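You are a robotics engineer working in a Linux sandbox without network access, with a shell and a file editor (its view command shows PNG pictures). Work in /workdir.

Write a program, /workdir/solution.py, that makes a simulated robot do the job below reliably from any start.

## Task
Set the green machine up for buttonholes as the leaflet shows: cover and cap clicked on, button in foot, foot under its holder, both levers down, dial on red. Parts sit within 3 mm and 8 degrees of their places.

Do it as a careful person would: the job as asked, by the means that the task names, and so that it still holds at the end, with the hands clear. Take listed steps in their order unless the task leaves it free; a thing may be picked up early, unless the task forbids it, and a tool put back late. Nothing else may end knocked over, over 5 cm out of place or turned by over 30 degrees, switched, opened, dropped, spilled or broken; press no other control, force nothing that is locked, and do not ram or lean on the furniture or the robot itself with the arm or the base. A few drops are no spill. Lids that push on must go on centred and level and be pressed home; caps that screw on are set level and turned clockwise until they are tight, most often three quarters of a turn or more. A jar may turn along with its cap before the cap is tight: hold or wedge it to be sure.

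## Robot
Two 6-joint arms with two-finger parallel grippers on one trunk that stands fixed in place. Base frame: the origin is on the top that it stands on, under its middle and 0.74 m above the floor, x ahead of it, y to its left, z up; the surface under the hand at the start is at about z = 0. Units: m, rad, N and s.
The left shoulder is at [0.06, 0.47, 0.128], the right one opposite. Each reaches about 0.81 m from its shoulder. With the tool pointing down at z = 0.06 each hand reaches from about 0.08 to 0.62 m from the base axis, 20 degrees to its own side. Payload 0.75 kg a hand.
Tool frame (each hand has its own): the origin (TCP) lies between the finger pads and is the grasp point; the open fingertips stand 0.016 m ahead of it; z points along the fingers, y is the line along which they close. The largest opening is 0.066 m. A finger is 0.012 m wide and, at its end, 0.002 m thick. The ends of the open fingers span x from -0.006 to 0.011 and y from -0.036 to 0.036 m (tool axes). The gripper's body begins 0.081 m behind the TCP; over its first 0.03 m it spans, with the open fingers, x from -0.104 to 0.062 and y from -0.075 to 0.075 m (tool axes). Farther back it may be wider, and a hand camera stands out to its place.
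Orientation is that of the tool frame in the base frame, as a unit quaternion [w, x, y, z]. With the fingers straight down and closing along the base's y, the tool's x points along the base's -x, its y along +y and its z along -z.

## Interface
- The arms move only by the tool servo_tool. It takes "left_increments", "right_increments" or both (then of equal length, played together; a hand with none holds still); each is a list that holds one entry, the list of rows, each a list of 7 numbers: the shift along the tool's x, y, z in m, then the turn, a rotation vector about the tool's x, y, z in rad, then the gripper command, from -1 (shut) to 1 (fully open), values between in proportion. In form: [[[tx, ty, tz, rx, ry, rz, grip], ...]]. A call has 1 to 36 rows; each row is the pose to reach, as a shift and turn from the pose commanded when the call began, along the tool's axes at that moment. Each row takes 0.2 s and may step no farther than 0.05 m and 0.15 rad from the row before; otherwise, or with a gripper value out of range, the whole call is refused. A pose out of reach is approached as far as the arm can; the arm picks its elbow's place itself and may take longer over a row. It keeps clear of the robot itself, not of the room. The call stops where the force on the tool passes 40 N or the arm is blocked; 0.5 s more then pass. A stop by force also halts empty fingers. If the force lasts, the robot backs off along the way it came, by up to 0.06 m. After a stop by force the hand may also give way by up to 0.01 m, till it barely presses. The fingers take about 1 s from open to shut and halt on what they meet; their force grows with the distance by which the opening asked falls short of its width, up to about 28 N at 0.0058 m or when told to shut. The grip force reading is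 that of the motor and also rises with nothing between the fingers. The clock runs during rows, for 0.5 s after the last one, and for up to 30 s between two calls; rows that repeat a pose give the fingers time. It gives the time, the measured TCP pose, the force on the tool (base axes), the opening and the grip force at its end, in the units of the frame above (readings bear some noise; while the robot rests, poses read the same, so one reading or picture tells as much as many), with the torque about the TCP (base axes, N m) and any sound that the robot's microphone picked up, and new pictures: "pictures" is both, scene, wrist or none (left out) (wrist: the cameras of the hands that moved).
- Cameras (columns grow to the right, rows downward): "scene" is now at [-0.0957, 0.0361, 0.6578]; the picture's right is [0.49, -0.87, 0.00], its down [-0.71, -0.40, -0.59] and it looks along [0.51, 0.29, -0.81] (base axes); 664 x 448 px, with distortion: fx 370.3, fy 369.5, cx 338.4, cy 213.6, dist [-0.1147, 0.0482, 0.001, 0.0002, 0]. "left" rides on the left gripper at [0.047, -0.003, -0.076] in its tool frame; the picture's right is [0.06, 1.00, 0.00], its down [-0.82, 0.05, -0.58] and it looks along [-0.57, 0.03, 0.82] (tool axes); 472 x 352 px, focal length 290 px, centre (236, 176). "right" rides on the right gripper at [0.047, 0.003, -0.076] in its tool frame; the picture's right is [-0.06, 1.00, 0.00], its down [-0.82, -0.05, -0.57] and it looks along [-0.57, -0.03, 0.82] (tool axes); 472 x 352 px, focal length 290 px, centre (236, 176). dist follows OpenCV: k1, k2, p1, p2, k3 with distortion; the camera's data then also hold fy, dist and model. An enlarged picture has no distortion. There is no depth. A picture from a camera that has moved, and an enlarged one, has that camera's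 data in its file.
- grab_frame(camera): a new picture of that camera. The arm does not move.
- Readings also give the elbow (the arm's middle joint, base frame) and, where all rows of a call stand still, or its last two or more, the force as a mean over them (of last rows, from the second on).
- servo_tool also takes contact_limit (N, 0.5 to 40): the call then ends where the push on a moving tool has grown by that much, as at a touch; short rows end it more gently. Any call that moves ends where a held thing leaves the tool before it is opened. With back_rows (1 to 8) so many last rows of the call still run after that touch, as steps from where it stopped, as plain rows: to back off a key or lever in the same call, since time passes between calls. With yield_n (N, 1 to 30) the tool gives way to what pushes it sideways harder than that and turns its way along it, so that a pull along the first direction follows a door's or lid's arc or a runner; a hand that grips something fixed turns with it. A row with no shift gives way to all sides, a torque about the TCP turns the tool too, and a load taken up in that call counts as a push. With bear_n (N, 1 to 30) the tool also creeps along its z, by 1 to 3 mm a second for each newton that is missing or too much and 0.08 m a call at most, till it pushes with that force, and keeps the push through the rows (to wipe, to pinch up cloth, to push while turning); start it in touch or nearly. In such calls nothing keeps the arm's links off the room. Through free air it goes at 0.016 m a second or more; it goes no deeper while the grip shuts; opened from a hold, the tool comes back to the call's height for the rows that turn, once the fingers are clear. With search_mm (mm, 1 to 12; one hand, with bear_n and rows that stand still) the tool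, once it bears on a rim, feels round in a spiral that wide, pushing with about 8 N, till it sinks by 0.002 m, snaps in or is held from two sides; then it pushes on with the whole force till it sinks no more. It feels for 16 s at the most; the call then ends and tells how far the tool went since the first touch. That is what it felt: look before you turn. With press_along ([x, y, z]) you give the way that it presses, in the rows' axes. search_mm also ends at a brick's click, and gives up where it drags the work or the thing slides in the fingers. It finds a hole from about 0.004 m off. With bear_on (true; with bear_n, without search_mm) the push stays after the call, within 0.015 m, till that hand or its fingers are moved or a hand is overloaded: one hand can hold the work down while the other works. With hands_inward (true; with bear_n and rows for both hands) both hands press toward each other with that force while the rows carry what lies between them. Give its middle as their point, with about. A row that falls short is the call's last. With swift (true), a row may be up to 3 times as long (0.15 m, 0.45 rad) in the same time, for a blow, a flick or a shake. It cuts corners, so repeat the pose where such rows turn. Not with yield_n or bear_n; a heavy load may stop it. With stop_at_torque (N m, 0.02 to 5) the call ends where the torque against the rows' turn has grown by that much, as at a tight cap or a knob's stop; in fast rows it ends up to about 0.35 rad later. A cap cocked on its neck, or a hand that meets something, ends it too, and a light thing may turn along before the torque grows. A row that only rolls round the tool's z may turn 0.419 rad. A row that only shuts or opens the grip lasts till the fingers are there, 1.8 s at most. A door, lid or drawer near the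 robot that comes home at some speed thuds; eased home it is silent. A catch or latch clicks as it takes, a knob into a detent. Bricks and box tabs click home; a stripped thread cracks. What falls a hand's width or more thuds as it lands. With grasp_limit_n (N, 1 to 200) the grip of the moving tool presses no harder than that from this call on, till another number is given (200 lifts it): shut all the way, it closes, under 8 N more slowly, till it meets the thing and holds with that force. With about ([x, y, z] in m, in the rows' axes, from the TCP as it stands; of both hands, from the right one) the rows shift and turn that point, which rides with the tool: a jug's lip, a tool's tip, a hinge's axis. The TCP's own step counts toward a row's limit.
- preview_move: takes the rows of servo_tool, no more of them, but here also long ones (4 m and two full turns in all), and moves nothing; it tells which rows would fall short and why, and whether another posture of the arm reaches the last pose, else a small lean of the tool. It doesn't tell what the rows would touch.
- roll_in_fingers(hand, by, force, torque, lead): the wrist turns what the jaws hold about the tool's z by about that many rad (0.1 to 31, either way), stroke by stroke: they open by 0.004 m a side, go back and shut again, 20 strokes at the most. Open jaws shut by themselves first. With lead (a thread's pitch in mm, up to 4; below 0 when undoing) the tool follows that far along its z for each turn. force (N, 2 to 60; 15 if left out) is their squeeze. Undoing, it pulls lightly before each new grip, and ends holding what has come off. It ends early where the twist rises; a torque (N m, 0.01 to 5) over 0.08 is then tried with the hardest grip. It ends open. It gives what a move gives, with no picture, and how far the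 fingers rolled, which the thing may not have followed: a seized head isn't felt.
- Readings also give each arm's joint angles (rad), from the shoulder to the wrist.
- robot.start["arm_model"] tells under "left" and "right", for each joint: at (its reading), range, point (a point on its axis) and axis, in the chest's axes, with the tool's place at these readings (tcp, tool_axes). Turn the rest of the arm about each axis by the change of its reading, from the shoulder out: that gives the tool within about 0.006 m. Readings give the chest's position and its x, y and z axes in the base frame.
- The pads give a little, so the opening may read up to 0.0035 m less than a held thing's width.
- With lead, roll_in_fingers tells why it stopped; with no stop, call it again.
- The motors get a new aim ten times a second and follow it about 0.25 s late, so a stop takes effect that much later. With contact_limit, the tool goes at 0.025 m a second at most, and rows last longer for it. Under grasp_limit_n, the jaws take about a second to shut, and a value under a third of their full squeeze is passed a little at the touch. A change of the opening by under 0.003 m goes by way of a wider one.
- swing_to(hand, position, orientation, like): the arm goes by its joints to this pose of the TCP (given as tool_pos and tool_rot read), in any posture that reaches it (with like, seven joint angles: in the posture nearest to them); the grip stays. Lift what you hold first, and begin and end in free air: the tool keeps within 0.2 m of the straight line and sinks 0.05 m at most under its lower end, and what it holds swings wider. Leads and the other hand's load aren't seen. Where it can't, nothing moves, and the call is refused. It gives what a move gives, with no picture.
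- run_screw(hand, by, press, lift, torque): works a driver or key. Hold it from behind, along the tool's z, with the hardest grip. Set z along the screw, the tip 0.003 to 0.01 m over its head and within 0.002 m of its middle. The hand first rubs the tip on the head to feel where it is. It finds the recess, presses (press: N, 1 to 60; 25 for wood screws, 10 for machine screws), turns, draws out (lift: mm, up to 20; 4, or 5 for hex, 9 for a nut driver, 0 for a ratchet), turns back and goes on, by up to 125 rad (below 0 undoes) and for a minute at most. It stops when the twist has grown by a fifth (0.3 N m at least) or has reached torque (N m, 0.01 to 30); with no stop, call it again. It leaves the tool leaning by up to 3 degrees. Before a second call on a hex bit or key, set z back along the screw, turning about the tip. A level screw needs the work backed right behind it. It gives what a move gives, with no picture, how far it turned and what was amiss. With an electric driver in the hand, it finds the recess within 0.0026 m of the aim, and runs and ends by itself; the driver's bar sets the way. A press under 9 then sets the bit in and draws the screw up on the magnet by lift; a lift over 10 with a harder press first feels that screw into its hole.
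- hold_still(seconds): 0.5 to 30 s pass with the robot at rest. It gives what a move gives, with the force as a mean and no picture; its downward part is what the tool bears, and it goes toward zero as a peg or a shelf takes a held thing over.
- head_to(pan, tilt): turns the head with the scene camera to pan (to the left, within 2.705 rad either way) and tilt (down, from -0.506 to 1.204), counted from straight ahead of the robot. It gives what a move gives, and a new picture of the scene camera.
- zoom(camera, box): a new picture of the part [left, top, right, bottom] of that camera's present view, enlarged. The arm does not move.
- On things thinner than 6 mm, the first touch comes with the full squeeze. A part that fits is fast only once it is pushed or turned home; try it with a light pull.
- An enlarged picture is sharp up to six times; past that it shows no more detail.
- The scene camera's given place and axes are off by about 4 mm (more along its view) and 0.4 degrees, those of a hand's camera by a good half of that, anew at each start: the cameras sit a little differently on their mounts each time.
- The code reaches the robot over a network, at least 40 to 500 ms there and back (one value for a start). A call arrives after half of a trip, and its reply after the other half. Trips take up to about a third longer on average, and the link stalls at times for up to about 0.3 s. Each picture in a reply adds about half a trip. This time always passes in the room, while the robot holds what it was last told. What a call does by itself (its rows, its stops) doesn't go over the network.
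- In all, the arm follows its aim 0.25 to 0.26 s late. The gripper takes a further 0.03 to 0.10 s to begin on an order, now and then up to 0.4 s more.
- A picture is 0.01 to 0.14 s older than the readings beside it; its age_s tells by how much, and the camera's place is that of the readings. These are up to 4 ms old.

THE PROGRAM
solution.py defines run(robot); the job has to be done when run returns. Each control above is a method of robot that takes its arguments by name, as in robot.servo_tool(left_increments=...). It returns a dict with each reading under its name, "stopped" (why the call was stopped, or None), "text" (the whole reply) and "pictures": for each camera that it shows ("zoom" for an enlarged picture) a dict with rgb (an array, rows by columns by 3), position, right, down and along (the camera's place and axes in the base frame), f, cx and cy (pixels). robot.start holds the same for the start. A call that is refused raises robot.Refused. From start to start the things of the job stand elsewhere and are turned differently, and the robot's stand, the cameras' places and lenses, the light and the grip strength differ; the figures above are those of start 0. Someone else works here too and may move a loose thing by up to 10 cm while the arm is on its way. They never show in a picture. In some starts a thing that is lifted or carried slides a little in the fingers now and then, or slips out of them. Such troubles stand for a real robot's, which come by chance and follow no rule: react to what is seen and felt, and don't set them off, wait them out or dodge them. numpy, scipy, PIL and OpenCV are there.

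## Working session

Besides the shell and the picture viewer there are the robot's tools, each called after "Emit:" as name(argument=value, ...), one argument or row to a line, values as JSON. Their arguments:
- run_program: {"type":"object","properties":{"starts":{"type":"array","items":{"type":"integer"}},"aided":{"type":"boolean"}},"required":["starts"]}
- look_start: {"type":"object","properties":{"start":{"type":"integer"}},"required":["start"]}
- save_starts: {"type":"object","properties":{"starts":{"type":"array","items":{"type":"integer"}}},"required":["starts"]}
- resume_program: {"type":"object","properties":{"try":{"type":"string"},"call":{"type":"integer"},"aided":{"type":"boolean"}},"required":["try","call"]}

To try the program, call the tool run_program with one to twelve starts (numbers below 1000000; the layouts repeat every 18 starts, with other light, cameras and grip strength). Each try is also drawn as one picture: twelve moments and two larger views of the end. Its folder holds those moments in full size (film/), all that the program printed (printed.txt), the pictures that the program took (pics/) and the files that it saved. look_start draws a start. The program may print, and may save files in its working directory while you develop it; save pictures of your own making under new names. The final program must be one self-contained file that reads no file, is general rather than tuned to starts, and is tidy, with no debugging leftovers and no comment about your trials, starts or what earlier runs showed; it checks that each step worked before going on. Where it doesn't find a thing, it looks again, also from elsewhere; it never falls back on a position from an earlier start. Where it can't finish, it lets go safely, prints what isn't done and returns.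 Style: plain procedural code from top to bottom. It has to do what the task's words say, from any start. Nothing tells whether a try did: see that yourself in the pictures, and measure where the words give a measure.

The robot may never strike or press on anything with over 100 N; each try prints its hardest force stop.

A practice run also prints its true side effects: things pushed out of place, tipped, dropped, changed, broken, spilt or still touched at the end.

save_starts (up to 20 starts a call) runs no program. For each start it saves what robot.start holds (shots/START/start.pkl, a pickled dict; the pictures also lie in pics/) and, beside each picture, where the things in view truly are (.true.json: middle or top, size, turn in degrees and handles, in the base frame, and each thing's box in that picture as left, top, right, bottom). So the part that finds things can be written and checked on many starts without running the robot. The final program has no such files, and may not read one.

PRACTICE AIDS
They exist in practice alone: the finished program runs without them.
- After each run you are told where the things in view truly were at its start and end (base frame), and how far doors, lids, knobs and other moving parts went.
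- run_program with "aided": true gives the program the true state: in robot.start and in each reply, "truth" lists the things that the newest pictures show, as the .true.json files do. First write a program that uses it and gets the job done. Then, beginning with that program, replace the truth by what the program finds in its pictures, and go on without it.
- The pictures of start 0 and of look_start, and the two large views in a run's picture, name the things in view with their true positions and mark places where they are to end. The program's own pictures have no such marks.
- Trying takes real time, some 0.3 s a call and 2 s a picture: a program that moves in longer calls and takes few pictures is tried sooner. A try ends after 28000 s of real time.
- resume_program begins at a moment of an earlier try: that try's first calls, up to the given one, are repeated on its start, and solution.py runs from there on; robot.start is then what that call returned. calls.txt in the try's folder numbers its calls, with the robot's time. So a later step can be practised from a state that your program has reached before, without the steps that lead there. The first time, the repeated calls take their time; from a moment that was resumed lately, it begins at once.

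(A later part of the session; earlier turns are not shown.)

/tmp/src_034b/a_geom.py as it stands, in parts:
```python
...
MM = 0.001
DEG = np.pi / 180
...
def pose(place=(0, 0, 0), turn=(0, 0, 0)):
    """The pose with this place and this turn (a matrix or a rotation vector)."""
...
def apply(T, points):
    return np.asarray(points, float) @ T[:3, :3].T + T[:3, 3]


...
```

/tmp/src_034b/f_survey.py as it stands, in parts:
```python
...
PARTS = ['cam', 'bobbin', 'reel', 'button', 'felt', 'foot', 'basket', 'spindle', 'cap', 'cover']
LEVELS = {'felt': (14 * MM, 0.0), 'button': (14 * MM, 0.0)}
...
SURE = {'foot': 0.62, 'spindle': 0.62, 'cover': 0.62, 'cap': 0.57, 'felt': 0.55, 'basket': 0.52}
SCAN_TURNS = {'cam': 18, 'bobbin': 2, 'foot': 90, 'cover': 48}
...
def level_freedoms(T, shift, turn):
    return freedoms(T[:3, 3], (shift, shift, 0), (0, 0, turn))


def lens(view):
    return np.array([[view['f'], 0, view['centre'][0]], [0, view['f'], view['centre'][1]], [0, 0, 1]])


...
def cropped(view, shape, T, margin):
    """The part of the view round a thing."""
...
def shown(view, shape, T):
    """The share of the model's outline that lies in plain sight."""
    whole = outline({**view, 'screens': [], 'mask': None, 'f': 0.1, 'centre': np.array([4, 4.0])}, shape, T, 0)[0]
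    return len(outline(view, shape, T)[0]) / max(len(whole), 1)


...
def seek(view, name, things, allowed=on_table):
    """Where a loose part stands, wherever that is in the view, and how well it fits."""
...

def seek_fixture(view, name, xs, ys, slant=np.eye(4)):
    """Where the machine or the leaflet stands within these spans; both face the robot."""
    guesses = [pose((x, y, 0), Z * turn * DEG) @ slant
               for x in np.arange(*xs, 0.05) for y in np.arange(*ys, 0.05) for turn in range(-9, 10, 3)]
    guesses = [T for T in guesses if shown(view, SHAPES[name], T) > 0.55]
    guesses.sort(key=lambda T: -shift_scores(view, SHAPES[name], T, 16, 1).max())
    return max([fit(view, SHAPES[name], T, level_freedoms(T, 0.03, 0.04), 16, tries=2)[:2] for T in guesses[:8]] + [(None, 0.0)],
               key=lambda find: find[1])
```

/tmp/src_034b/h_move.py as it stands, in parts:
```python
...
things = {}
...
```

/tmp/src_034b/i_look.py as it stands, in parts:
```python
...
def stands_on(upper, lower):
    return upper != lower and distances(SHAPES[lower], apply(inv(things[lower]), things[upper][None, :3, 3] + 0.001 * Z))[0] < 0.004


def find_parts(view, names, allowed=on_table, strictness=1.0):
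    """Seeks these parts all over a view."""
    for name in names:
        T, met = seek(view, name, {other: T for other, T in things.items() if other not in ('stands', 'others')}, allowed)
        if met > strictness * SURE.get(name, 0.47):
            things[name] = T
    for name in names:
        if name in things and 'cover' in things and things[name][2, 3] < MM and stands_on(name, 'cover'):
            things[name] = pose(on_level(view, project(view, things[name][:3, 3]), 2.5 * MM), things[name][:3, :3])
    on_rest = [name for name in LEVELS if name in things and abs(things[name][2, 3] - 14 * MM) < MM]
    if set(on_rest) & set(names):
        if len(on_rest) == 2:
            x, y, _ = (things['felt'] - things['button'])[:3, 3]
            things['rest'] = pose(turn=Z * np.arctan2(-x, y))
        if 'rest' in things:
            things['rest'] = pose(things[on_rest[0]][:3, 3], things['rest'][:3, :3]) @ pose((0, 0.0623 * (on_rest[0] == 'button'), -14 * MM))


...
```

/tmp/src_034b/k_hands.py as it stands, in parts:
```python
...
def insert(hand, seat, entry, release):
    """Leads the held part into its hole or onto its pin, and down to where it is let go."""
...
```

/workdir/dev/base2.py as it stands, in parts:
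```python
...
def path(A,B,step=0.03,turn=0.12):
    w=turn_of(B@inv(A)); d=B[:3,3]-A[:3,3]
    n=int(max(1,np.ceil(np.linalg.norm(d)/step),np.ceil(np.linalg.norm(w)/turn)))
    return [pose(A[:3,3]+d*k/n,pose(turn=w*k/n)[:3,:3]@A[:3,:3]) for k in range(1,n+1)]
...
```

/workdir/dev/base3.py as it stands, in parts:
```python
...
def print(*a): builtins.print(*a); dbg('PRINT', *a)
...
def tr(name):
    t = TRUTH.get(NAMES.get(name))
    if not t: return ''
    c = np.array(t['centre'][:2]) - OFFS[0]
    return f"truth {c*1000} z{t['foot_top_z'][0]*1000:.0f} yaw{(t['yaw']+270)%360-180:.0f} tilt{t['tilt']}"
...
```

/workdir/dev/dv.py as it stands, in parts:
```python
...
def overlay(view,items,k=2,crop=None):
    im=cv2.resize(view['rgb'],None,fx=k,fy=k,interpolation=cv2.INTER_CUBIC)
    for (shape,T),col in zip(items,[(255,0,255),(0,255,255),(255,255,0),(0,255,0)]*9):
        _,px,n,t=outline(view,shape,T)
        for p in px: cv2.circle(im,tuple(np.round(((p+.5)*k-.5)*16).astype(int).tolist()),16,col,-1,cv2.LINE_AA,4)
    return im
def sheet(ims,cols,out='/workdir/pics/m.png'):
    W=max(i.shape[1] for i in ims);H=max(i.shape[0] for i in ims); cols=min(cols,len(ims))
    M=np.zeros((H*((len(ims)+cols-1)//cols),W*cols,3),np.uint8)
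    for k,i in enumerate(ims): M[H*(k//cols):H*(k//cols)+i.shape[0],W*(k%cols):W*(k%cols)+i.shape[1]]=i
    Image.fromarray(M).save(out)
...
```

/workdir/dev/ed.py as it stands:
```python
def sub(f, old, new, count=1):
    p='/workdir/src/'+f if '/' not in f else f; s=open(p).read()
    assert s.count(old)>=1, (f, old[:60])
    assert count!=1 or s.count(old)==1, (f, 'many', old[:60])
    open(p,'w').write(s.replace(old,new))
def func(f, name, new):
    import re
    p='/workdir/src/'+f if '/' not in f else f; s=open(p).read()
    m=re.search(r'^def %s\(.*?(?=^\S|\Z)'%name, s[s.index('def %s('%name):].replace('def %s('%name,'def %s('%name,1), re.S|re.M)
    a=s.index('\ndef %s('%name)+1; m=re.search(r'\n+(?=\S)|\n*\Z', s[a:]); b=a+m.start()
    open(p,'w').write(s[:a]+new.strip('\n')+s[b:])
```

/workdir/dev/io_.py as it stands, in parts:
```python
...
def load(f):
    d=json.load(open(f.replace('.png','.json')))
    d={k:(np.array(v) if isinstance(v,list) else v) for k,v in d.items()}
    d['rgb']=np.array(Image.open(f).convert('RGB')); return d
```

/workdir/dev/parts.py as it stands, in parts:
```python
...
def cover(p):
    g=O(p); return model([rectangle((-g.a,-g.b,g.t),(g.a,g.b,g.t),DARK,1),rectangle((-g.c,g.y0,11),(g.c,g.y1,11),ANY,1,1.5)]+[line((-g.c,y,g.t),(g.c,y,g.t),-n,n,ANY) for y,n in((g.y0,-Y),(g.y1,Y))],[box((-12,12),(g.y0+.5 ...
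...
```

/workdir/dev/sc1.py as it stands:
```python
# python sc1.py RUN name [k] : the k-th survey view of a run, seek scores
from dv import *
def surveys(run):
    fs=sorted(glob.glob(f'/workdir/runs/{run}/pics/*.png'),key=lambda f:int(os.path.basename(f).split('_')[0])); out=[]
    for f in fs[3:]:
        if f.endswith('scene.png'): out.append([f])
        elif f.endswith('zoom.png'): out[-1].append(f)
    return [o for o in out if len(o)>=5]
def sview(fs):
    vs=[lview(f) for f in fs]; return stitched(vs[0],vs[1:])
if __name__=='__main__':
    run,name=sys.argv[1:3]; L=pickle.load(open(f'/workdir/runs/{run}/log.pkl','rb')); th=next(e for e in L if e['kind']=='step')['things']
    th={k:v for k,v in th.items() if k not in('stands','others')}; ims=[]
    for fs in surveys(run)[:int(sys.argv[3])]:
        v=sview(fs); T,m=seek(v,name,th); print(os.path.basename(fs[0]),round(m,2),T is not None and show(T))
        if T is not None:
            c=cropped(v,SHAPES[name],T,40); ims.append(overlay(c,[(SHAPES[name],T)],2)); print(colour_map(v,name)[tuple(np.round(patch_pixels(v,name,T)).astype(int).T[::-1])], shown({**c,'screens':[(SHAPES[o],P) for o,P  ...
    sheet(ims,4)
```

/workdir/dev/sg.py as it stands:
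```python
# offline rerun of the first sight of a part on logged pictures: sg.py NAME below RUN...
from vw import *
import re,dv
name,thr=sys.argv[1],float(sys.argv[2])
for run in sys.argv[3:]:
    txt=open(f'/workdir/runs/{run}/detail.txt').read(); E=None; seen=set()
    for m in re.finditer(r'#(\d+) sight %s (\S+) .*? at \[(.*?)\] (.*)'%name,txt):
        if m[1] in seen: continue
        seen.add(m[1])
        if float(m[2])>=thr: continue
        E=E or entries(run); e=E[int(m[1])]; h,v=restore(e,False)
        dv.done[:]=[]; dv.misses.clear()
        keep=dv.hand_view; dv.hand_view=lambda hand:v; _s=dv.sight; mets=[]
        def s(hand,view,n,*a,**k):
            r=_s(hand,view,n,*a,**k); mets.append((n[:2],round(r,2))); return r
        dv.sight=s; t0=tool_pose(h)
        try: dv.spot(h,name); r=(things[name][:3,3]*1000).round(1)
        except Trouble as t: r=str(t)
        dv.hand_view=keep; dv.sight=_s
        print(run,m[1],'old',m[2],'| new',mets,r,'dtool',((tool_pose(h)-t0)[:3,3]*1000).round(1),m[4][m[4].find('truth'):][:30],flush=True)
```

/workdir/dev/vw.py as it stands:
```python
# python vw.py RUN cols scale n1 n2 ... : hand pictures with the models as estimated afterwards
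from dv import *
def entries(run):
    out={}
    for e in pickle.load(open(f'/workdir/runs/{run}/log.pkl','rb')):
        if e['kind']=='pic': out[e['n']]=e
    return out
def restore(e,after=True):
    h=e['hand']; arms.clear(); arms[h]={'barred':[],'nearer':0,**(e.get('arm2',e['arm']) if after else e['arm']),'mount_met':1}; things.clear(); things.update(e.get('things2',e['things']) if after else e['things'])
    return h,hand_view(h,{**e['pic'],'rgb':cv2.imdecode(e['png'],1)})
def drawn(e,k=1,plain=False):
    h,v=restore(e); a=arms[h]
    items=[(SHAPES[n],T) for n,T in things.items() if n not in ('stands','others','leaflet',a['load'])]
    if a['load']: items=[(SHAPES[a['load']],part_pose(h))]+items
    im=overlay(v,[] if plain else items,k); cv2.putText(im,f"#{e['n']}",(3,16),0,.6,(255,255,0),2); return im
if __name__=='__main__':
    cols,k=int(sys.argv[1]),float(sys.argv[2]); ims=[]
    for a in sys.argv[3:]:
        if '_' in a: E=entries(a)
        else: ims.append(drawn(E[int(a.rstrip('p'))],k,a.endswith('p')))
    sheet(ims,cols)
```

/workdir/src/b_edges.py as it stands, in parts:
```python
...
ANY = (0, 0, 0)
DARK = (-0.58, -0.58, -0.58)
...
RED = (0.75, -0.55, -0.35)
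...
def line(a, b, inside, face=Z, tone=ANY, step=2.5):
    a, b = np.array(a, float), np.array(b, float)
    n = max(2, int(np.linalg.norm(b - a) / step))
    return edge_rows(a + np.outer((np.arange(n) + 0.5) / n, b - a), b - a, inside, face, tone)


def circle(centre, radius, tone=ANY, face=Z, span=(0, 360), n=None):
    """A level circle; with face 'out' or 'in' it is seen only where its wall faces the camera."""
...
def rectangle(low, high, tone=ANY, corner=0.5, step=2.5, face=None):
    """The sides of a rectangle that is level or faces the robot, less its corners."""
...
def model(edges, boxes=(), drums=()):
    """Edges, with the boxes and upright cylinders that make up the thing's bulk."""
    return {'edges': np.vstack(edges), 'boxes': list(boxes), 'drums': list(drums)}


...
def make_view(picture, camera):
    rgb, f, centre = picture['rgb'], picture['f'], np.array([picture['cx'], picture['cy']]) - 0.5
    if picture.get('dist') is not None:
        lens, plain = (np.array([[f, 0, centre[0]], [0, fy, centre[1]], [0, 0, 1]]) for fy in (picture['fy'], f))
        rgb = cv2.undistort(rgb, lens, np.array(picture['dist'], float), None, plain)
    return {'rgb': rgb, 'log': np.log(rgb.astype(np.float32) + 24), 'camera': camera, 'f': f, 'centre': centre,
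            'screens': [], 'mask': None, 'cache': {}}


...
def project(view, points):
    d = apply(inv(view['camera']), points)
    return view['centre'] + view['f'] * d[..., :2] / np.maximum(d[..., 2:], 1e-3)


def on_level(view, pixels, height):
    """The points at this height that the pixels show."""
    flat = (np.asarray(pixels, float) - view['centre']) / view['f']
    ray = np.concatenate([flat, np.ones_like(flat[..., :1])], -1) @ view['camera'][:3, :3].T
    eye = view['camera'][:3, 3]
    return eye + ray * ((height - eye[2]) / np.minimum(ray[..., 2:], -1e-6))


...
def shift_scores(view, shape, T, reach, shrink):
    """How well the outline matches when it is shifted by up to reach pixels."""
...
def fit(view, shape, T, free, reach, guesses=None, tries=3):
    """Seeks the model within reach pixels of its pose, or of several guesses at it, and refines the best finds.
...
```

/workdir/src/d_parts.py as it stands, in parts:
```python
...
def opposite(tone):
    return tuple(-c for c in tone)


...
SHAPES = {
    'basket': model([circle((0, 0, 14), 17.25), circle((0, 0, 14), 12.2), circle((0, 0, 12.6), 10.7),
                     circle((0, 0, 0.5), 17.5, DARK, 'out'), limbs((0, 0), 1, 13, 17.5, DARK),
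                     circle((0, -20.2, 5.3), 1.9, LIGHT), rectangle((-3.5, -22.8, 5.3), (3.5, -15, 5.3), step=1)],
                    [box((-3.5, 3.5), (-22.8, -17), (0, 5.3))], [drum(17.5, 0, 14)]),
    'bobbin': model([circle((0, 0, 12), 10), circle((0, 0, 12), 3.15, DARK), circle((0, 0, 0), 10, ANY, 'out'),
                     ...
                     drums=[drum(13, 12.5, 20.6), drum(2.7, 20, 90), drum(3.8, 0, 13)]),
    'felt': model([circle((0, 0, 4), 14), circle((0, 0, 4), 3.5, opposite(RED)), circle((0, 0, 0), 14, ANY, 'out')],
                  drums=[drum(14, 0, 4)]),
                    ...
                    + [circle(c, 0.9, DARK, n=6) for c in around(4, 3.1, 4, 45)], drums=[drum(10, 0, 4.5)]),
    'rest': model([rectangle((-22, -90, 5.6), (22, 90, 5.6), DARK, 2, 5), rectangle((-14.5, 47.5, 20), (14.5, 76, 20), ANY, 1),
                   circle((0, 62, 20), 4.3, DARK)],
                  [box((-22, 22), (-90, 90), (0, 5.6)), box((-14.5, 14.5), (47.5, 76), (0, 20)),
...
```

View /workdir/pics/m.png

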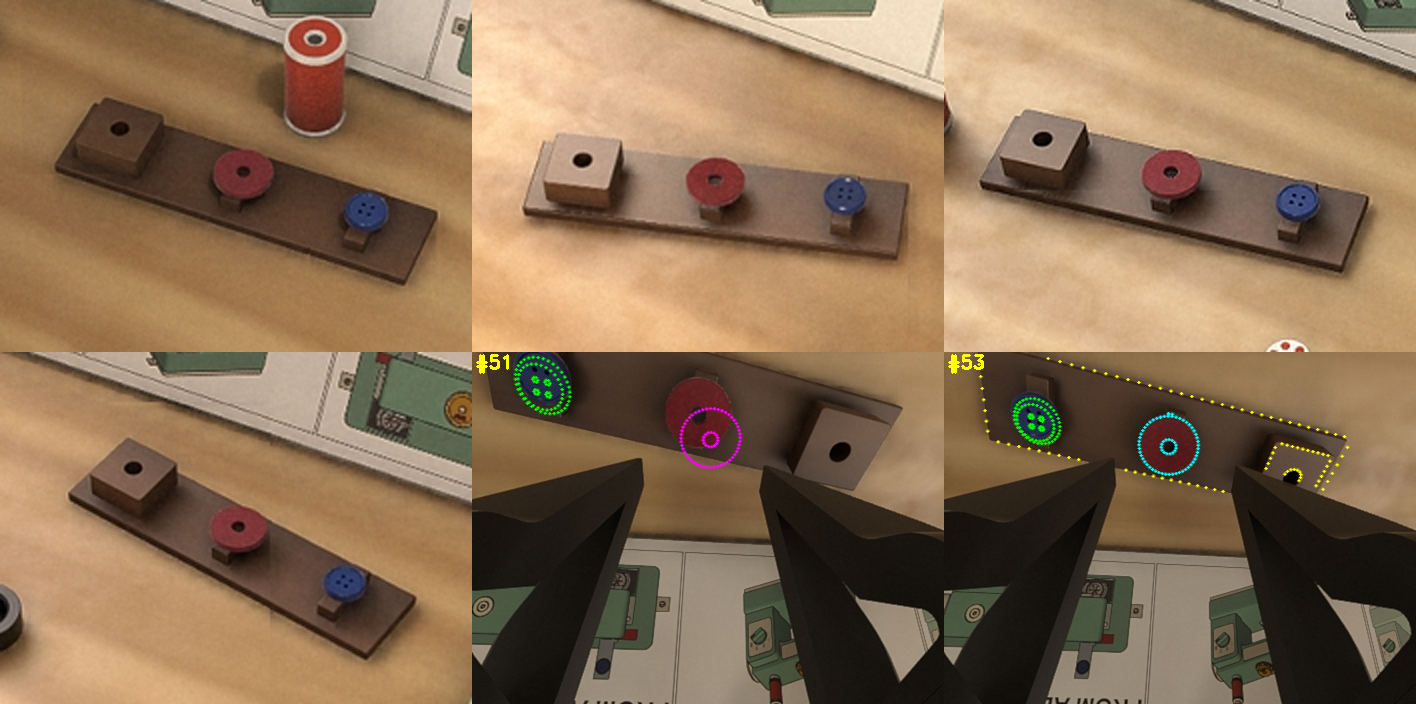

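```bash
cd /workdir/dev; python - <<'E'
from ed import *
sub('d_parts.py',"circle((0, 0, 4), 3.5, opposite(RED)), circle","circle((0, 0, 4), 3.5), circle")
sub('d_parts.py',"""    'rest': model([rectangle((-22, -90, 5.6), (22, 90, 5.6), DARK, 2, 5), rectangle((-14.5, 47.5, 20), (14.5, 76, 20), ANY, 1),
                   circle((0, 62, 20), 4.3, DARK)],""","""    'rest': model([rectangle((-22, -90, 5.6), (22, 90, 5.6), ANY, 2, 6), rectangle((-14.5, 47.5, 20), (14.5, 76, 20), ANY, 1, 2),
                   circle((0, 62, 20), 4.3, DARK)]
                  + [line((22 * side, -88, 0), (22 * side, 88, 0), Z, X * side, DARK, 6) for side in (1, -1)]
                  + [line((-20, 90 * side, 0), (20, 90 * side, 0), Z, Y * side, DARK, 4) for side in (1, -1)],""")
E
cat > /tmp/a.py <<'E'
import sys; sys.path.insert(0,'/workdir/dev')
from sc1 import *
ims=[]
for run in ['034_start30','034_start33','034_start36','034_start40']:
    L=pickle.load(open(f'/workdir/runs/{run}/log.pkl','rb')); tr=next(e for e in L if e['kind']=='pic')['truth']; r=tr['small parts rest']
    v=sview(surveys(run)[0]); T=pose((*r['centre'][:2],0),Z*(r['yaw']+90)*DEG); c=cropped(v,SHAPES['rest'],T,15)
    T,m=fit(c,SHAPES['rest'],T,level_freedoms(T,.005,.02),14)[:2]; print(m)
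    ims.append(overlay(c,[(SHAPES['rest'],T)],3))
sheet(ims,2)
E
python /tmp/a.py
```

```text
0.740385379245893
0.7894623551737838
0.7249411481734057
0.7723278806183288
```

View /workdir/pics/m.png

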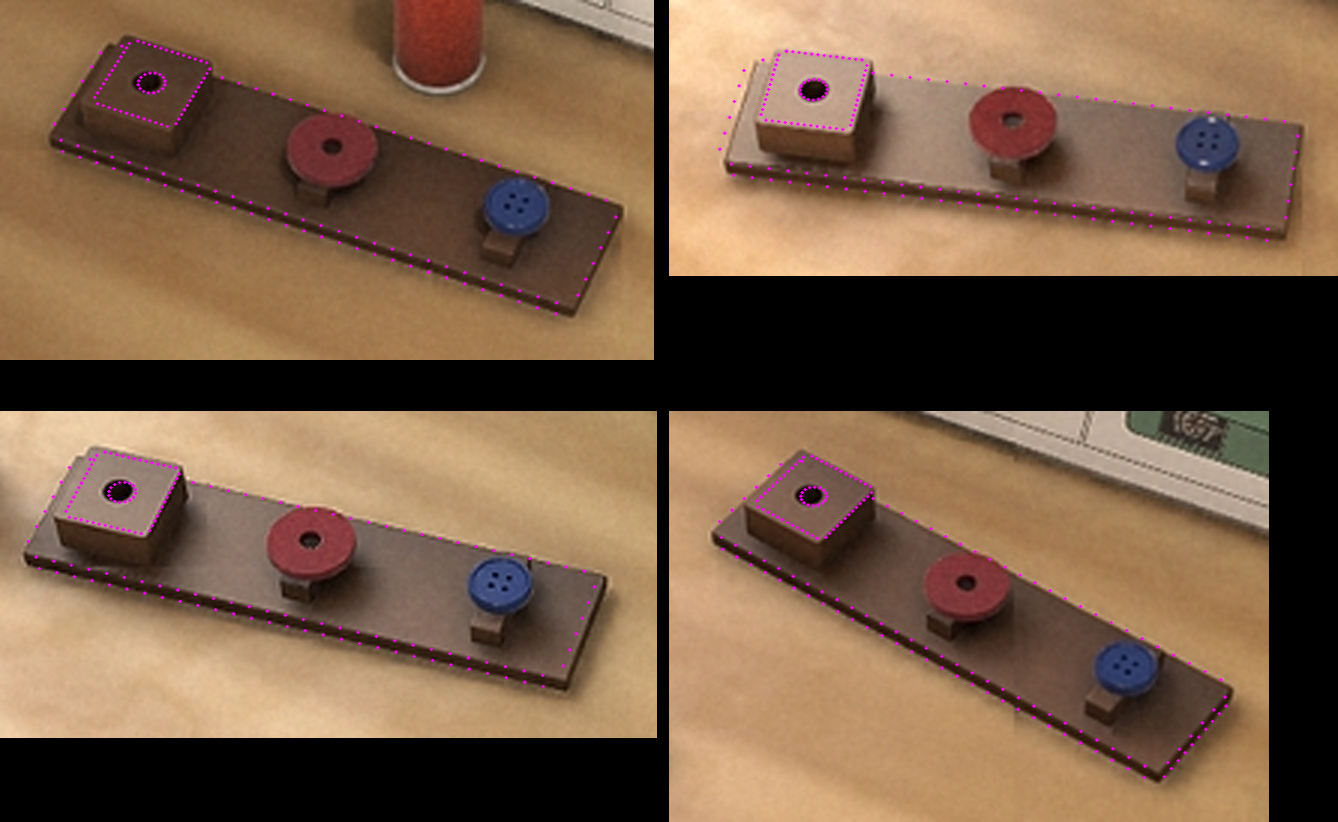

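```bash
cd /workdir/dev; python rs.py $(cd ../runs; ls -d 034*) | sed 's/np.float32//g'; grep -n "LEVELS" ../src/*.py | cut -c1-200
```

```text
034_start25 [('felt', (0.7), 14, 0.75, 0, 2.8), ('button', (0.65), 14, 0.75, 0, 0.8)] true yaw 0.0 false [0.37, 0.38, 0.32, 0.3, 0.35]
034_start28 [('felt', (0.81), 0, 0.79, 15, 2.7), ('button', (0.66), 14, 0.79, 15, 0.8)] true yaw 15.0 false [0.22, 0.2, 0.21, 0.19, 0.25]
034_start30 [('felt', (0.71), 14, 0.74, 3, 3.1), ('button', (0.61), 14, 0.74, 3, 0.5)] true yaw 4.0 false [0.31, 0.25, 0.34, 0.23, 0.33]
034_start31 [('felt', (0.7), 14, 0.7, 10, 2.6), ('button', (0.66), 14, 0.7, 10, 0.7)] true yaw 10.0 false [0.26, 0.27, 0.32, 0.29, 0.27]
034_start32 [('felt', (0.79), 0, 0.71, 2, 3.3), ('button', (0.65), 14, 0.71, 2, 0.7)] true yaw 1.0 false [0.21, 0.2, 0.21, 0.25, 0.27]
034_start33 [('felt', (0.78), 0, 0.75, 17, 3.3), ('button', (0.67), 14, 0.79, 17, 0.6)] true yaw 17.0 false [0.21, 0.22, 0.26, 0.3, 0.26]
034_start36 [('felt', (0.81), 14, 0.72, 9, 2.9), ('button', (0.5), 0, 0.72, 9, 0.6)] true yaw 9.0 false [0.41, 0.23, 0.3, 0.31, 0.28]
034_start37 [('felt', (0.78), 0, 0.78, 9, 2.5), ('button', (0.71), 14, 0.78, 9, 0.9)] true yaw 9.0 false [0.22, 0.16, 0.22, 0.38, 0.23]
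034_start40 [('felt', (0.77), 0, 0.77, -10, 3.0), ('button', (0.61), 14, 0.77, -10, 0.5)] true yaw -10.0 false [0.25, 0.22, 0.21, 0.25, 0.33]
034_start41 [('felt', (0.67), 14, 0.75, -9, 3.1), ('button', (0.64), 14, 0.74, -9, 0.8)] true yaw -9.0 false [0.38, 0.22, 0.27, 0.16, 0.3]
034_start47 [('felt', (0.73), 0, 0.73, 3, 3.1), ('button', (0.65), 14, 0.76, 3, 0.8)] true yaw 3.0 false [0.34, 0.32, 0.24, 0.27, 0.27]
034_start7 [('felt', (0.76), 0, 0.76, 0, 3.3), ('button', (0.67), 14, 0.76, 0, 0.6)] true yaw 0.0 false [0.37, 0.41, 0.35, 0.27, 0.34]
../src/f_survey.py:6:LEVELS = {'felt': (14 * MM, 0.0), 'button': (14 * MM, 0.0)}
../src/f_survey.py:92:    level, count = LEVELS.get(name, [0.0])[0], SCAN_TURNS.get(name, 1)
../src/f_survey.py:146:            guesses = [pose(on_level(view, project(view, T[:3, 3]), level), T[:3, :3]) for level in LEVELS.get(name, [0.0])]
../src/i_look.py:149:    on_rest = [name for name in LEVELS if name in things and abs(things[name][2, 3] - 14 * MM) < MM]
../src/j_plan.py:96:            if name in LEVELS:
../src/k_hands.py:12:    if name in LEVELS and 'rest' in things:
```

```bash
cd /workdir/dev; python - <<'E'
from ed import *
sub('f_survey.py',"""LEVELS = {'felt': (14 * MM, 0.0), 'button': (14 * MM, 0.0)}
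""","""BARS = {'felt': np.array([0, 0, 14]) * MM, 'button': np.array([0, -62.3, 14]) * MM}
""")
sub('f_survey.py',"level, count = LEVELS.get(name, [0.0])[0], SCAN","level, count = BARS.get(name, 0 * Z)[2], SCAN")
sub('f_survey.py',"""            guesses = [pose(on_level(view, project(view, T[:3, 3]), level), T[:3, :3]) for level in LEVELS.get(name, [0.0])]
            T, met = max((fit(part, shape, T, level_freedoms(T, 0.005, 0.08 * (name in SCAN_TURNS)), 10, tries=2)[:2] for T in guesses),
                         key=lambda find: find[1] + 5 * find[0][2, 3])
""","""            guesses = [T, levelled(view, T, 0)] if name in BARS else [T]
            T, met = max((fit(part, shape, T, level_freedoms(T, 0.005, 0.08 * (name in SCAN_TURNS)), 10, tries=2)[:2] for T in guesses),
                         key=lambda find: find[1])
""")
sub('f_survey.py',"""def lens(view):""","""def levelled(view, T, height):
    \"\"\"The pose at another height that shows at the same place in the view.\"\"\"
    return pose(on_level(view, project(view, T[:3, 3]), height), T[:3, :3])


def lens(view):""")
sub('f_survey.py',"""def seek_fixture(""","""def seek_rest(view, bar, place):
    \"\"\"How the parts rest lies if it has this bar at that place, and how well it fits.\"\"\"
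    shape, turns = SHAPES['rest'], [pose(place, Z * turn * DEG) @ pose(-bar) for turn in range(0, 360, 3)]
    turns.sort(key=lambda T: -shift_scores(view, shape, T, 4, 2).max() * min(1, shown(view, shape, T) / 0.4))
    return max((fit(view, shape, T, level_freedoms(T, 0.002, 0.03), 6, tries=1)[:2] for T in turns[:4]), key=lambda find: find[1])


def seek_fixture(""")
func('i_look.py','find_parts','''
def on_rest(view, name):
    """Whether a part that shows in a view lies on its bar of the rest; the rest is sought if it was not known to be there."""
    place = levelled(view, things[name], BARS[name][2])[:3, 3]
    if 'rest' in things and np.linalg.norm(apply(things['rest'], BARS[name]) - place) < 0.012:
        return True
    rest, met = seek_rest(view, BARS[name], place)
    if met > 0.53:
        things['rest'] = rest
    return met > 0.53


def find_parts(view, names, allowed=on_table, strictness=1.0):
    """Seeks these parts all over a view. They stand on the table, on the rest or on the cover."""
    found = []
    for name in names:
        T, met = seek(view, name, {other: T for other, T in things.items() if other not in ('stands', 'others')}, allowed)
        if met > strictness * SURE.get(name, 0.47):
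            things[name] = T
            found.append(name)
    for name in found:
        if name in BARS:
            things[name] = levelled(view, things[name], BARS[name][2] * on_rest(view, name))
        if 'cover' in things and things[name][2, 3] < MM and stands_on(name, 'cover'):
            things[name] = levelled(view, things[name], 2.5 * MM)
''')
sub('j_plan.py',"if name in LEVELS:","if name in BARS:")
sub('k_hands.py',"if name in LEVELS and 'rest' in things:","if name in BARS and 'rest' in things:")
E
grep -n LEVELS ../src/*.py *.py | cut -c1-120; python sg.py felt 0.7 034_start28 034_start40 034_start30 034_start7 033_start32 | cut -c1-220
cat > fp.py <<'E'
# first survey of logged runs, found places against the truth
from sc1 import *
import dv,time
NAMES={'basket':'black bobbin basket','bobbin':'plastic bobbin','cover':'smoked well cover','cam':'yellow buttonhole cam','spindle':'long spool spindle','felt':'red felt washer','reel':'silk reel','cap':'reel cap','foot':'grey sliding foot','button':'coat button','rest':'small parts rest'}
_seek=dv.seek; M={}
def sk(v,n,*a):
    r=_seek(v,n,*a); M[n]=r[1]; return r
dv.seek=sk
for run in sys.argv[1:]:
    L=pickle.load(open(f'/workdir/runs/{run}/log.pkl','rb')); e=next(e for e in L if e['kind']=='step'); th=e['things']; tr=next(e for e in L if e['kind']=='pic')['truth']
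    things.clear(); things.update({k:v for k,v in th.items() if k not in PARTS+['rest']}); v=sview(surveys(run)[0]); t=time.time()
    find_parts(v,PARTS); out=[]
    for n in PARTS+['rest']:
        if n not in things or NAMES[n] not in tr: out.append(n+' MISSING'); continue
        d=np.linalg.norm(things[n][:2,3]+e['offs']-tr[NAMES[n]]['centre'][:2])*1000; dz=(things[n][2,3]-tr[NAMES[n]]['foot_top_z'][0])*1000
        out.append(f"{n[:3]} {M.get(n,0):.2f}"+(f' OFF {d:.0f} dz{dz:.0f}' if d>7 or abs(dz)>1.5 else ''))
    print(run,' '.join(out),round(time.time()-t),flush=True)
E
python fp.py $(cd ../runs; ls -d 034* | head -6) & python fp.py $(cd ../runs; ls -d 034* | tail -6); wait
```

```text
034_start28 49 old 0.36 | new [('fe', 0.39), ('fe', 0.76)] [460.4 361.2  14. ] dtool [ 0.  -0.1  1.1] truth [459.4 359.7] z14 yaw15 
034_start28 54 old 0.42 | new [('re', 0.0), ('fe', 0.78)] [189.6 -32.7   0. ] dtool [ 0.4 -0.5  3.3] truth [189.4 -31.3] z0 yaw14 t
034_start28 55 old 0.39 | new [('re', 0.21), ('fe', 0.46), ('fe', 0.46)] the felt is not where it was dtool [0. 0. 0.] truth [189.4 -31.3] z0 yaw14 t
034_start40 51 old 0.48 | new [('fe', 0.48), ('fe', 0.48)] the felt is not where it was dtool [0. 0. 0.] truth [449.1 298.6] z14 yaw-10
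034_start40 52 old 0.50 | new [('fe', 0.49), ('fe', 0.71)] [446.7 298.5  14. ] dtool [0.1 0.1 1.3] truth [449.1 298.6] z14 yaw-10
034_start40 53 old 0.64 | new [('re', 0.72), ('fe', 0.69)] [446.2 298.2  14. ] dtool [0.  0.2 0.7] truth [449.1 298.6] z14 yaw-10
034_start40 54 old 0.55 | new [('re', 0.64), ('fe', 0.62)] [446.5 297.9  14. ] dtool [0. 0. 0.] truth [449.1 298.6] z14 yaw-10
033_start32 76 old 0.45 | new [('fe', 0.28), ('fe', 0.69)] [414.8 344.7  14. ] dtool [ 0.2 -0.   0.5] truth [415.5 343.1] z14 yaw1 t
033_start32 77 old 0.63 | new [('re', 0.88), ('fe', 0.67)] [414.1 344.2  14. ] dtool [ 0.5  0.6 -0. ] truth [415.5 343.1] z14 yaw1 t
033_start32 78 old 0.57 | new [('re', 0.85), ('fe', 0.61)] [414.2 343.7  14. ] dtool [-0.1  0.1  0.2] truth [415.5 343.1] z14 yaw1 t
034_start36 cam 0.73 bob 0.76 ree 0.76 OFF 9 dz0 but 0.70 fel 0.83 foo 0.71 bas 0.75 spi 0.88 cap 0.78 cov 0.75 res 0.00 OFF 8 dz0 22
034_start25 cam 0.68 bob 0.82 ree 0.74 but 0.65 fel 0.74 foo 0.83 bas 0.79 spi 0.80 cap 0.76 cov 0.85 res 0.00 22
034_start37 cam 0.69 bob 0.83 ree 0.66 but 0.71 fel 0.74 foo 0.80 bas 0.69 OFF 8 dz0 spi 0.85 cap 0.72 cov 0.74 res 0.00 22
034_start28 cam 0.69 bob 0.80 ree 0.64 but 0.66 fel 0.81 foo 0.76 bas 0.79 spi 0.84 cap 0.76 cov 0.83 res 0.00 25
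034_start30 cam 0.70 bob 0.81 ree 0.66 but 0.61 fel 0.72 foo 0.81 bas 0.81 spi 0.86 cap 0.76 cov 0.81 res 0.00 20
034_start40 cam 0.66 bob 0.77 ree 0.68 but 0.61 fel 0.77 foo 0.83 bas 0.74 spi 0.78 cap 0.77 cov 0.85 res 0.00 28
034_start31 cam 0.77 bob 0.85 ree 0.69 but 0.66 fel 0.73 foo 0.86 bas 0.75 spi 0.78 cap 0.80 cov 0.87 res 0.00 19
034_start41 cam 0.69 bob 0.85 ree 0.69 but 0.64 fel 0.70 foo 0.82 bas 0.75 spi 0.82 cap 0.75 cov 0.87 res 0.00 25
034_start32 cam 0.65 bob 0.86 ree 0.76 OFF 7 dz0 but 0.65 fel 0.84 foo 0.85 bas 0.79 spi 0.92 cap 0.83 cov 0.77 res 0.00 25
034_start47 cam 0.68 bob 0.86 ree 0.69 but 0.65 fel 0.73 foo 0.86 bas 0.75 spi 0.82 cap 0.77 cov 0.78 res 0.00 20
034_start33 cam 0.54 bob 0.82 reel MISSING but 0.67 fel 0.73 foo 0.78 bas 0.72 spindle MISSING cap 0.75 cov 0.74 res 0.00 24
034_start7 cam 0.70 bob 0.82 ree 0.68 but 0.67 fel 0.76 foo 0.79 bas 0.74 spi 0.82 cap 0.77 cov 0.88 res 0.00 19
```

```bash
cd /workdir
awk '/== bobbin/,/== cover/' runs/034_start41/detail.txt | cut -c1-200 | head -60; awk '/== bobbin/,/== cover/' runs/034_start40/detail.txt | cut -c1-200 | head -34
```

```text
== bobbin call 80 attempt 0
  #17 sight bobbin 0.85 tool [-0.4 -0.4 -1.5] 0.2 at [392.1 291.    0. ] 150 truth [392.6 291.6] z0 yaw87 tilt0
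  #18 sight bobbin 0.87 tool [ 0.   0.1 -0.3] 0.0 at [391.9 291.    0. ] -91 truth [392.6 291.6] z0 yaw87 tilt0
  #19 feel 0.86 gap 19.1 d [ 0.4 -0.1  0. ] [-1.1  0.1  1.5] at [391.7 291.3  32.7] yaw-92 tilt0.1 truth [392.6 291.6] z34 yaw87 tilt0
  took bobbin ('left', True) lean -35
  #20 feel 0.76 gap 20.2 d [-1.3  1.2  1.2] [-8.7 -0.4 12.6] at [333.4  80.9  95.5] yaw120 tilt0.7 truth [334.6  82.6] z94 yaw-61 tilt16
  #20 sight machine 0.87 tool [0.8 0.5 1.2] 0.3 
  #21 feel 0.75 gap 20.2 d [-0.  -0.   0.1] [-0.3 -0.   0.4] at [350.8  80.5  71.3] yaw134 tilt0.2 truth [350.6  81.6] z69 yaw-46 tilt15
  #21 sight machine 0.85 tool [-0.   0.   0.3] 0.1 
  over [ 0.2 -0.8 17.9] tilt 0.2
  down [0.3 1.5 8.9] tilt 1.7
  release [0.3 1.5 8.9] tilt 1.7
  #22 sight machine 0.85 tool [ 0.   0.1 -0.1] 0.1 
  #22 seat bobbin mets [0.85, 0.43, 0.58] [-3.2 -0.6  0.4] [-4.1 -3.1 -1.1] seat [350.4  81.7  57. ] truth [350.6  80.6] z57 yaw-50 tilt31
PRINT the bobbin does not sit right and is put on anew
  #23 sight machine 0.81 tool [-0.   0.   0.2] 0.1 
  #23 seat bobbin mets [0.81, 0.49, 0.57] [-0.4  0.2  0.1] [-0.  -0.1  0.2] seat [353.1  79.8  57.4] truth [350.6  80.6] z57 yaw-50 tilt31
  CLOSE bobbin False [25.6, 27.7, 25.6, 28.1]
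  #24 sight machine 0.73 tool [ 0.1 -0.2  1.3] 0.2 
  #24 seat bobbin mets [0.73, 0.5, 0.78] [ 6.2 -2.4  1.4] [0.2 2.7 9.8] seat [353.3  79.4  57.4] truth [349.6  84.6] z58 yaw-32 tilt10
  CLOSE bobbin False [0.0, 27.0, 25.2, 27.4]
  #25 sight machine 0.85 tool [-0.4  0.2 -0.4] 0.1 
  #25 seat bobbin mets [0.85, 0.82, 0.84] [-2.   3.2  0.3] [-0.2 -0.2 -0.2] seat [350.7  85.4  59.4] truth [350.6  79.6] z57 yaw-39 tilt0
  CLOSE bobbin False [0.0, 27.0, 0.0, 27.0]
PRINT bobbin: the bobbin is not where it was
== bobbin call 197 attempt 1
  find [('bobbin', None)]
  #26 sight machine 0.00 tool [0. 0. 0.] 0.0 
  find [('bobbin', None)]
  #27 sight machine 0.80 tool [ 1.   0.2 -1.1] 0.3 
  find [('bobbin', None)]
  #28 sight machine 0.00 tool [0. 0. 0.] 0.0 
  find [('bobbin', None)]
  #29 sight machine 0.82 tool [-0.2 -0.1 -0.1] 0.4 
  find [('bobbin', None)]
  #30 sight machine 0.00 tool [0. 0. 0.] 0.0 
  find [('bobbin', None)]
  #31 sight machine 0.00 tool [0. 0. 0.] 0.0 
  find [('bobbin', None)]
  find [('bobbin', None)]
PRINT the bobbin shows nowhere on the table and is sought on the machine
  #32 sight machine 0.84 tool [-0.3 -0.4 -0.6] 0.2 
  #32 seat bobbin mets [0.84, 0.5, 0.53] None seat [350.4  81.7  57. ] truth [350.6  79.6] z57 yaw-40 tilt0
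PRINT bobbin: the bobbin is not where it was
== bobbin call 219 attempt 2
  #33 sight machine 0.94 tool [-0.2 -0.2 -0.2] 0.3 
  #34 sight machine 0.76 tool [ 1.  -0.5 -0.8] 0.3 
  #35 sight machine 0.72 tool [-0.3  0.3 -0.2] 0.6 
  #36 sight machine 0.83 tool [0.6 0.4 0.2] 0.5 
  find [('bobbin', None)]
  #37 sight machine 0.00 tool [0. 0. 0.] 0.0 
  find [('bobbin', None)]
  #38 sight machine 0.82 tool [ 0.2  0.3 -0.4] 0.1 
  find [('bobbin', None)]
  #39 sight machine 0.00 tool [0. 0. 0.] 0.0 
  find [('bobbin', None)]
  #40 sight machine 0.84 tool [ 0.  -0.1  0.6] 0.3 
  find [('bobbin', None)]
  #41 sight machine 0.00 tool [0. 0. 0.] 0.0 
  find [('bobbin', None)]
== bobbin call 54 attempt 0
  #11 sight bobbin 0.86 tool [ 0.6  0.3 -1.3] 0.1 at [208.6  94.5   0. ] 164 truth [209.1  94.6] z0 yaw102 tilt0
  #12 sight bobbin 0.87 tool [-0.1  0.1 -0.3] 0.0 at [208.8  94.3   0. ] -137 truth [209.1  94.6] z0 yaw102 tilt0
  #13 feel 0.82 gap 18.9 d [-0.  0. -0.] [-1.   0.   1.4] at [210.5  88.9  40.1] yaw-138 tilt2.0 truth [211.1  89.6] z40 yaw102 tilt2
  took bobbin ('left', True) lean -34
  #14 feel 0.84 gap 18.9 d [-0.1 -0.1  0.1] [ 0.2  0.  -0.4] at [339.   84.6  95. ] yaw120 tilt0.3 truth [339.1  84.6] z95 yaw-1 tilt0
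  #14 sight machine 0.81 tool [-0.4  0.4  1. ] 0.2 
  #15 feel 0.84 gap 18.9 d [ 0.   0.  -0.2] [-0.  -0.   0.1] at [355.4  81.2  71.4] yaw119 tilt0.4 truth [356.1  80.6] z71 yaw-2 tilt1
  #15 sight machine 0.83 tool [0.1 0.1 0.1] 0.1 
  over [ 0.1 -0.3 11.9] tilt 0.5
  down [ 0.4 -0.5  9.7] tilt 0.6
  stirred [ 0.4 -0.7 10. ] tilt 0.7
  over [ 0.4 -0.7 10. ] tilt 0.7
  down [ 0.3 -0.9  9.8] tilt 1.1
  #16 feel 0.85 gap 19.0 d [-0.   0.1  0.1] [-0.  -0.   0.1] at [354.9  84.3  71.9] yaw119 tilt0.1 truth [355.1  84.6] z71 yaw-1 tilt0
  #16 sight machine 0.85 tool [ 0.   0.4 -0. ] 0.1 
  over [ 0.2 -0.3 14.7] tilt 0.6
  down [ 0.2 -0.2  9.5] tilt 1.3
  stirred [ 0.8 -0.4 10. ] tilt 0.7
  over [ 0.8 -0.4 10. ] tilt 0.7
  down [ 0.7 -0.6  9.8] tilt 0.7
  #17 feel 0.84 gap 19.0 d [ 0.  0. -0.] [ 0. -0. -0.] at [355.4  80.8  73.3] yaw119 tilt0.2 truth [356.1  79.6] z72 yaw-1 tilt1
  #17 sight machine 0.83 tool [-0.1 -0.2 -0. ] 0.1 
  over [ 0.1 -0.9 19.2] tilt 0.3
  down [-1.5 -0.2  9.7] tilt 1.0
  stirred [ 0.1 -0.4  9.8] tilt 0.4
  over [ 0.1 -0.4  9.8] tilt 0.4
  down [-0.  -0.8  9.5] tilt 0.5
  #18 feel 0.83 gap 19.0 d [-0.  -0.   0.1] [-0.1 -0.   0.1] at [354.2  81.2  72.9] yaw119 tilt0.3 truth [355.1  80.6] z72 yaw-1 tilt1
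  #18 sight machine 0.83 tool [0.  0.2 0. ] 0.0 
  over [ 0.7 -1.4 13.2] tilt 1.0
  down [ 0.7 -0.9  9.5] tilt 0.7
  stirred [0.1 0.  9.8] tilt 1.0
  over [0.1 0.  9.8] tilt 1.0
```

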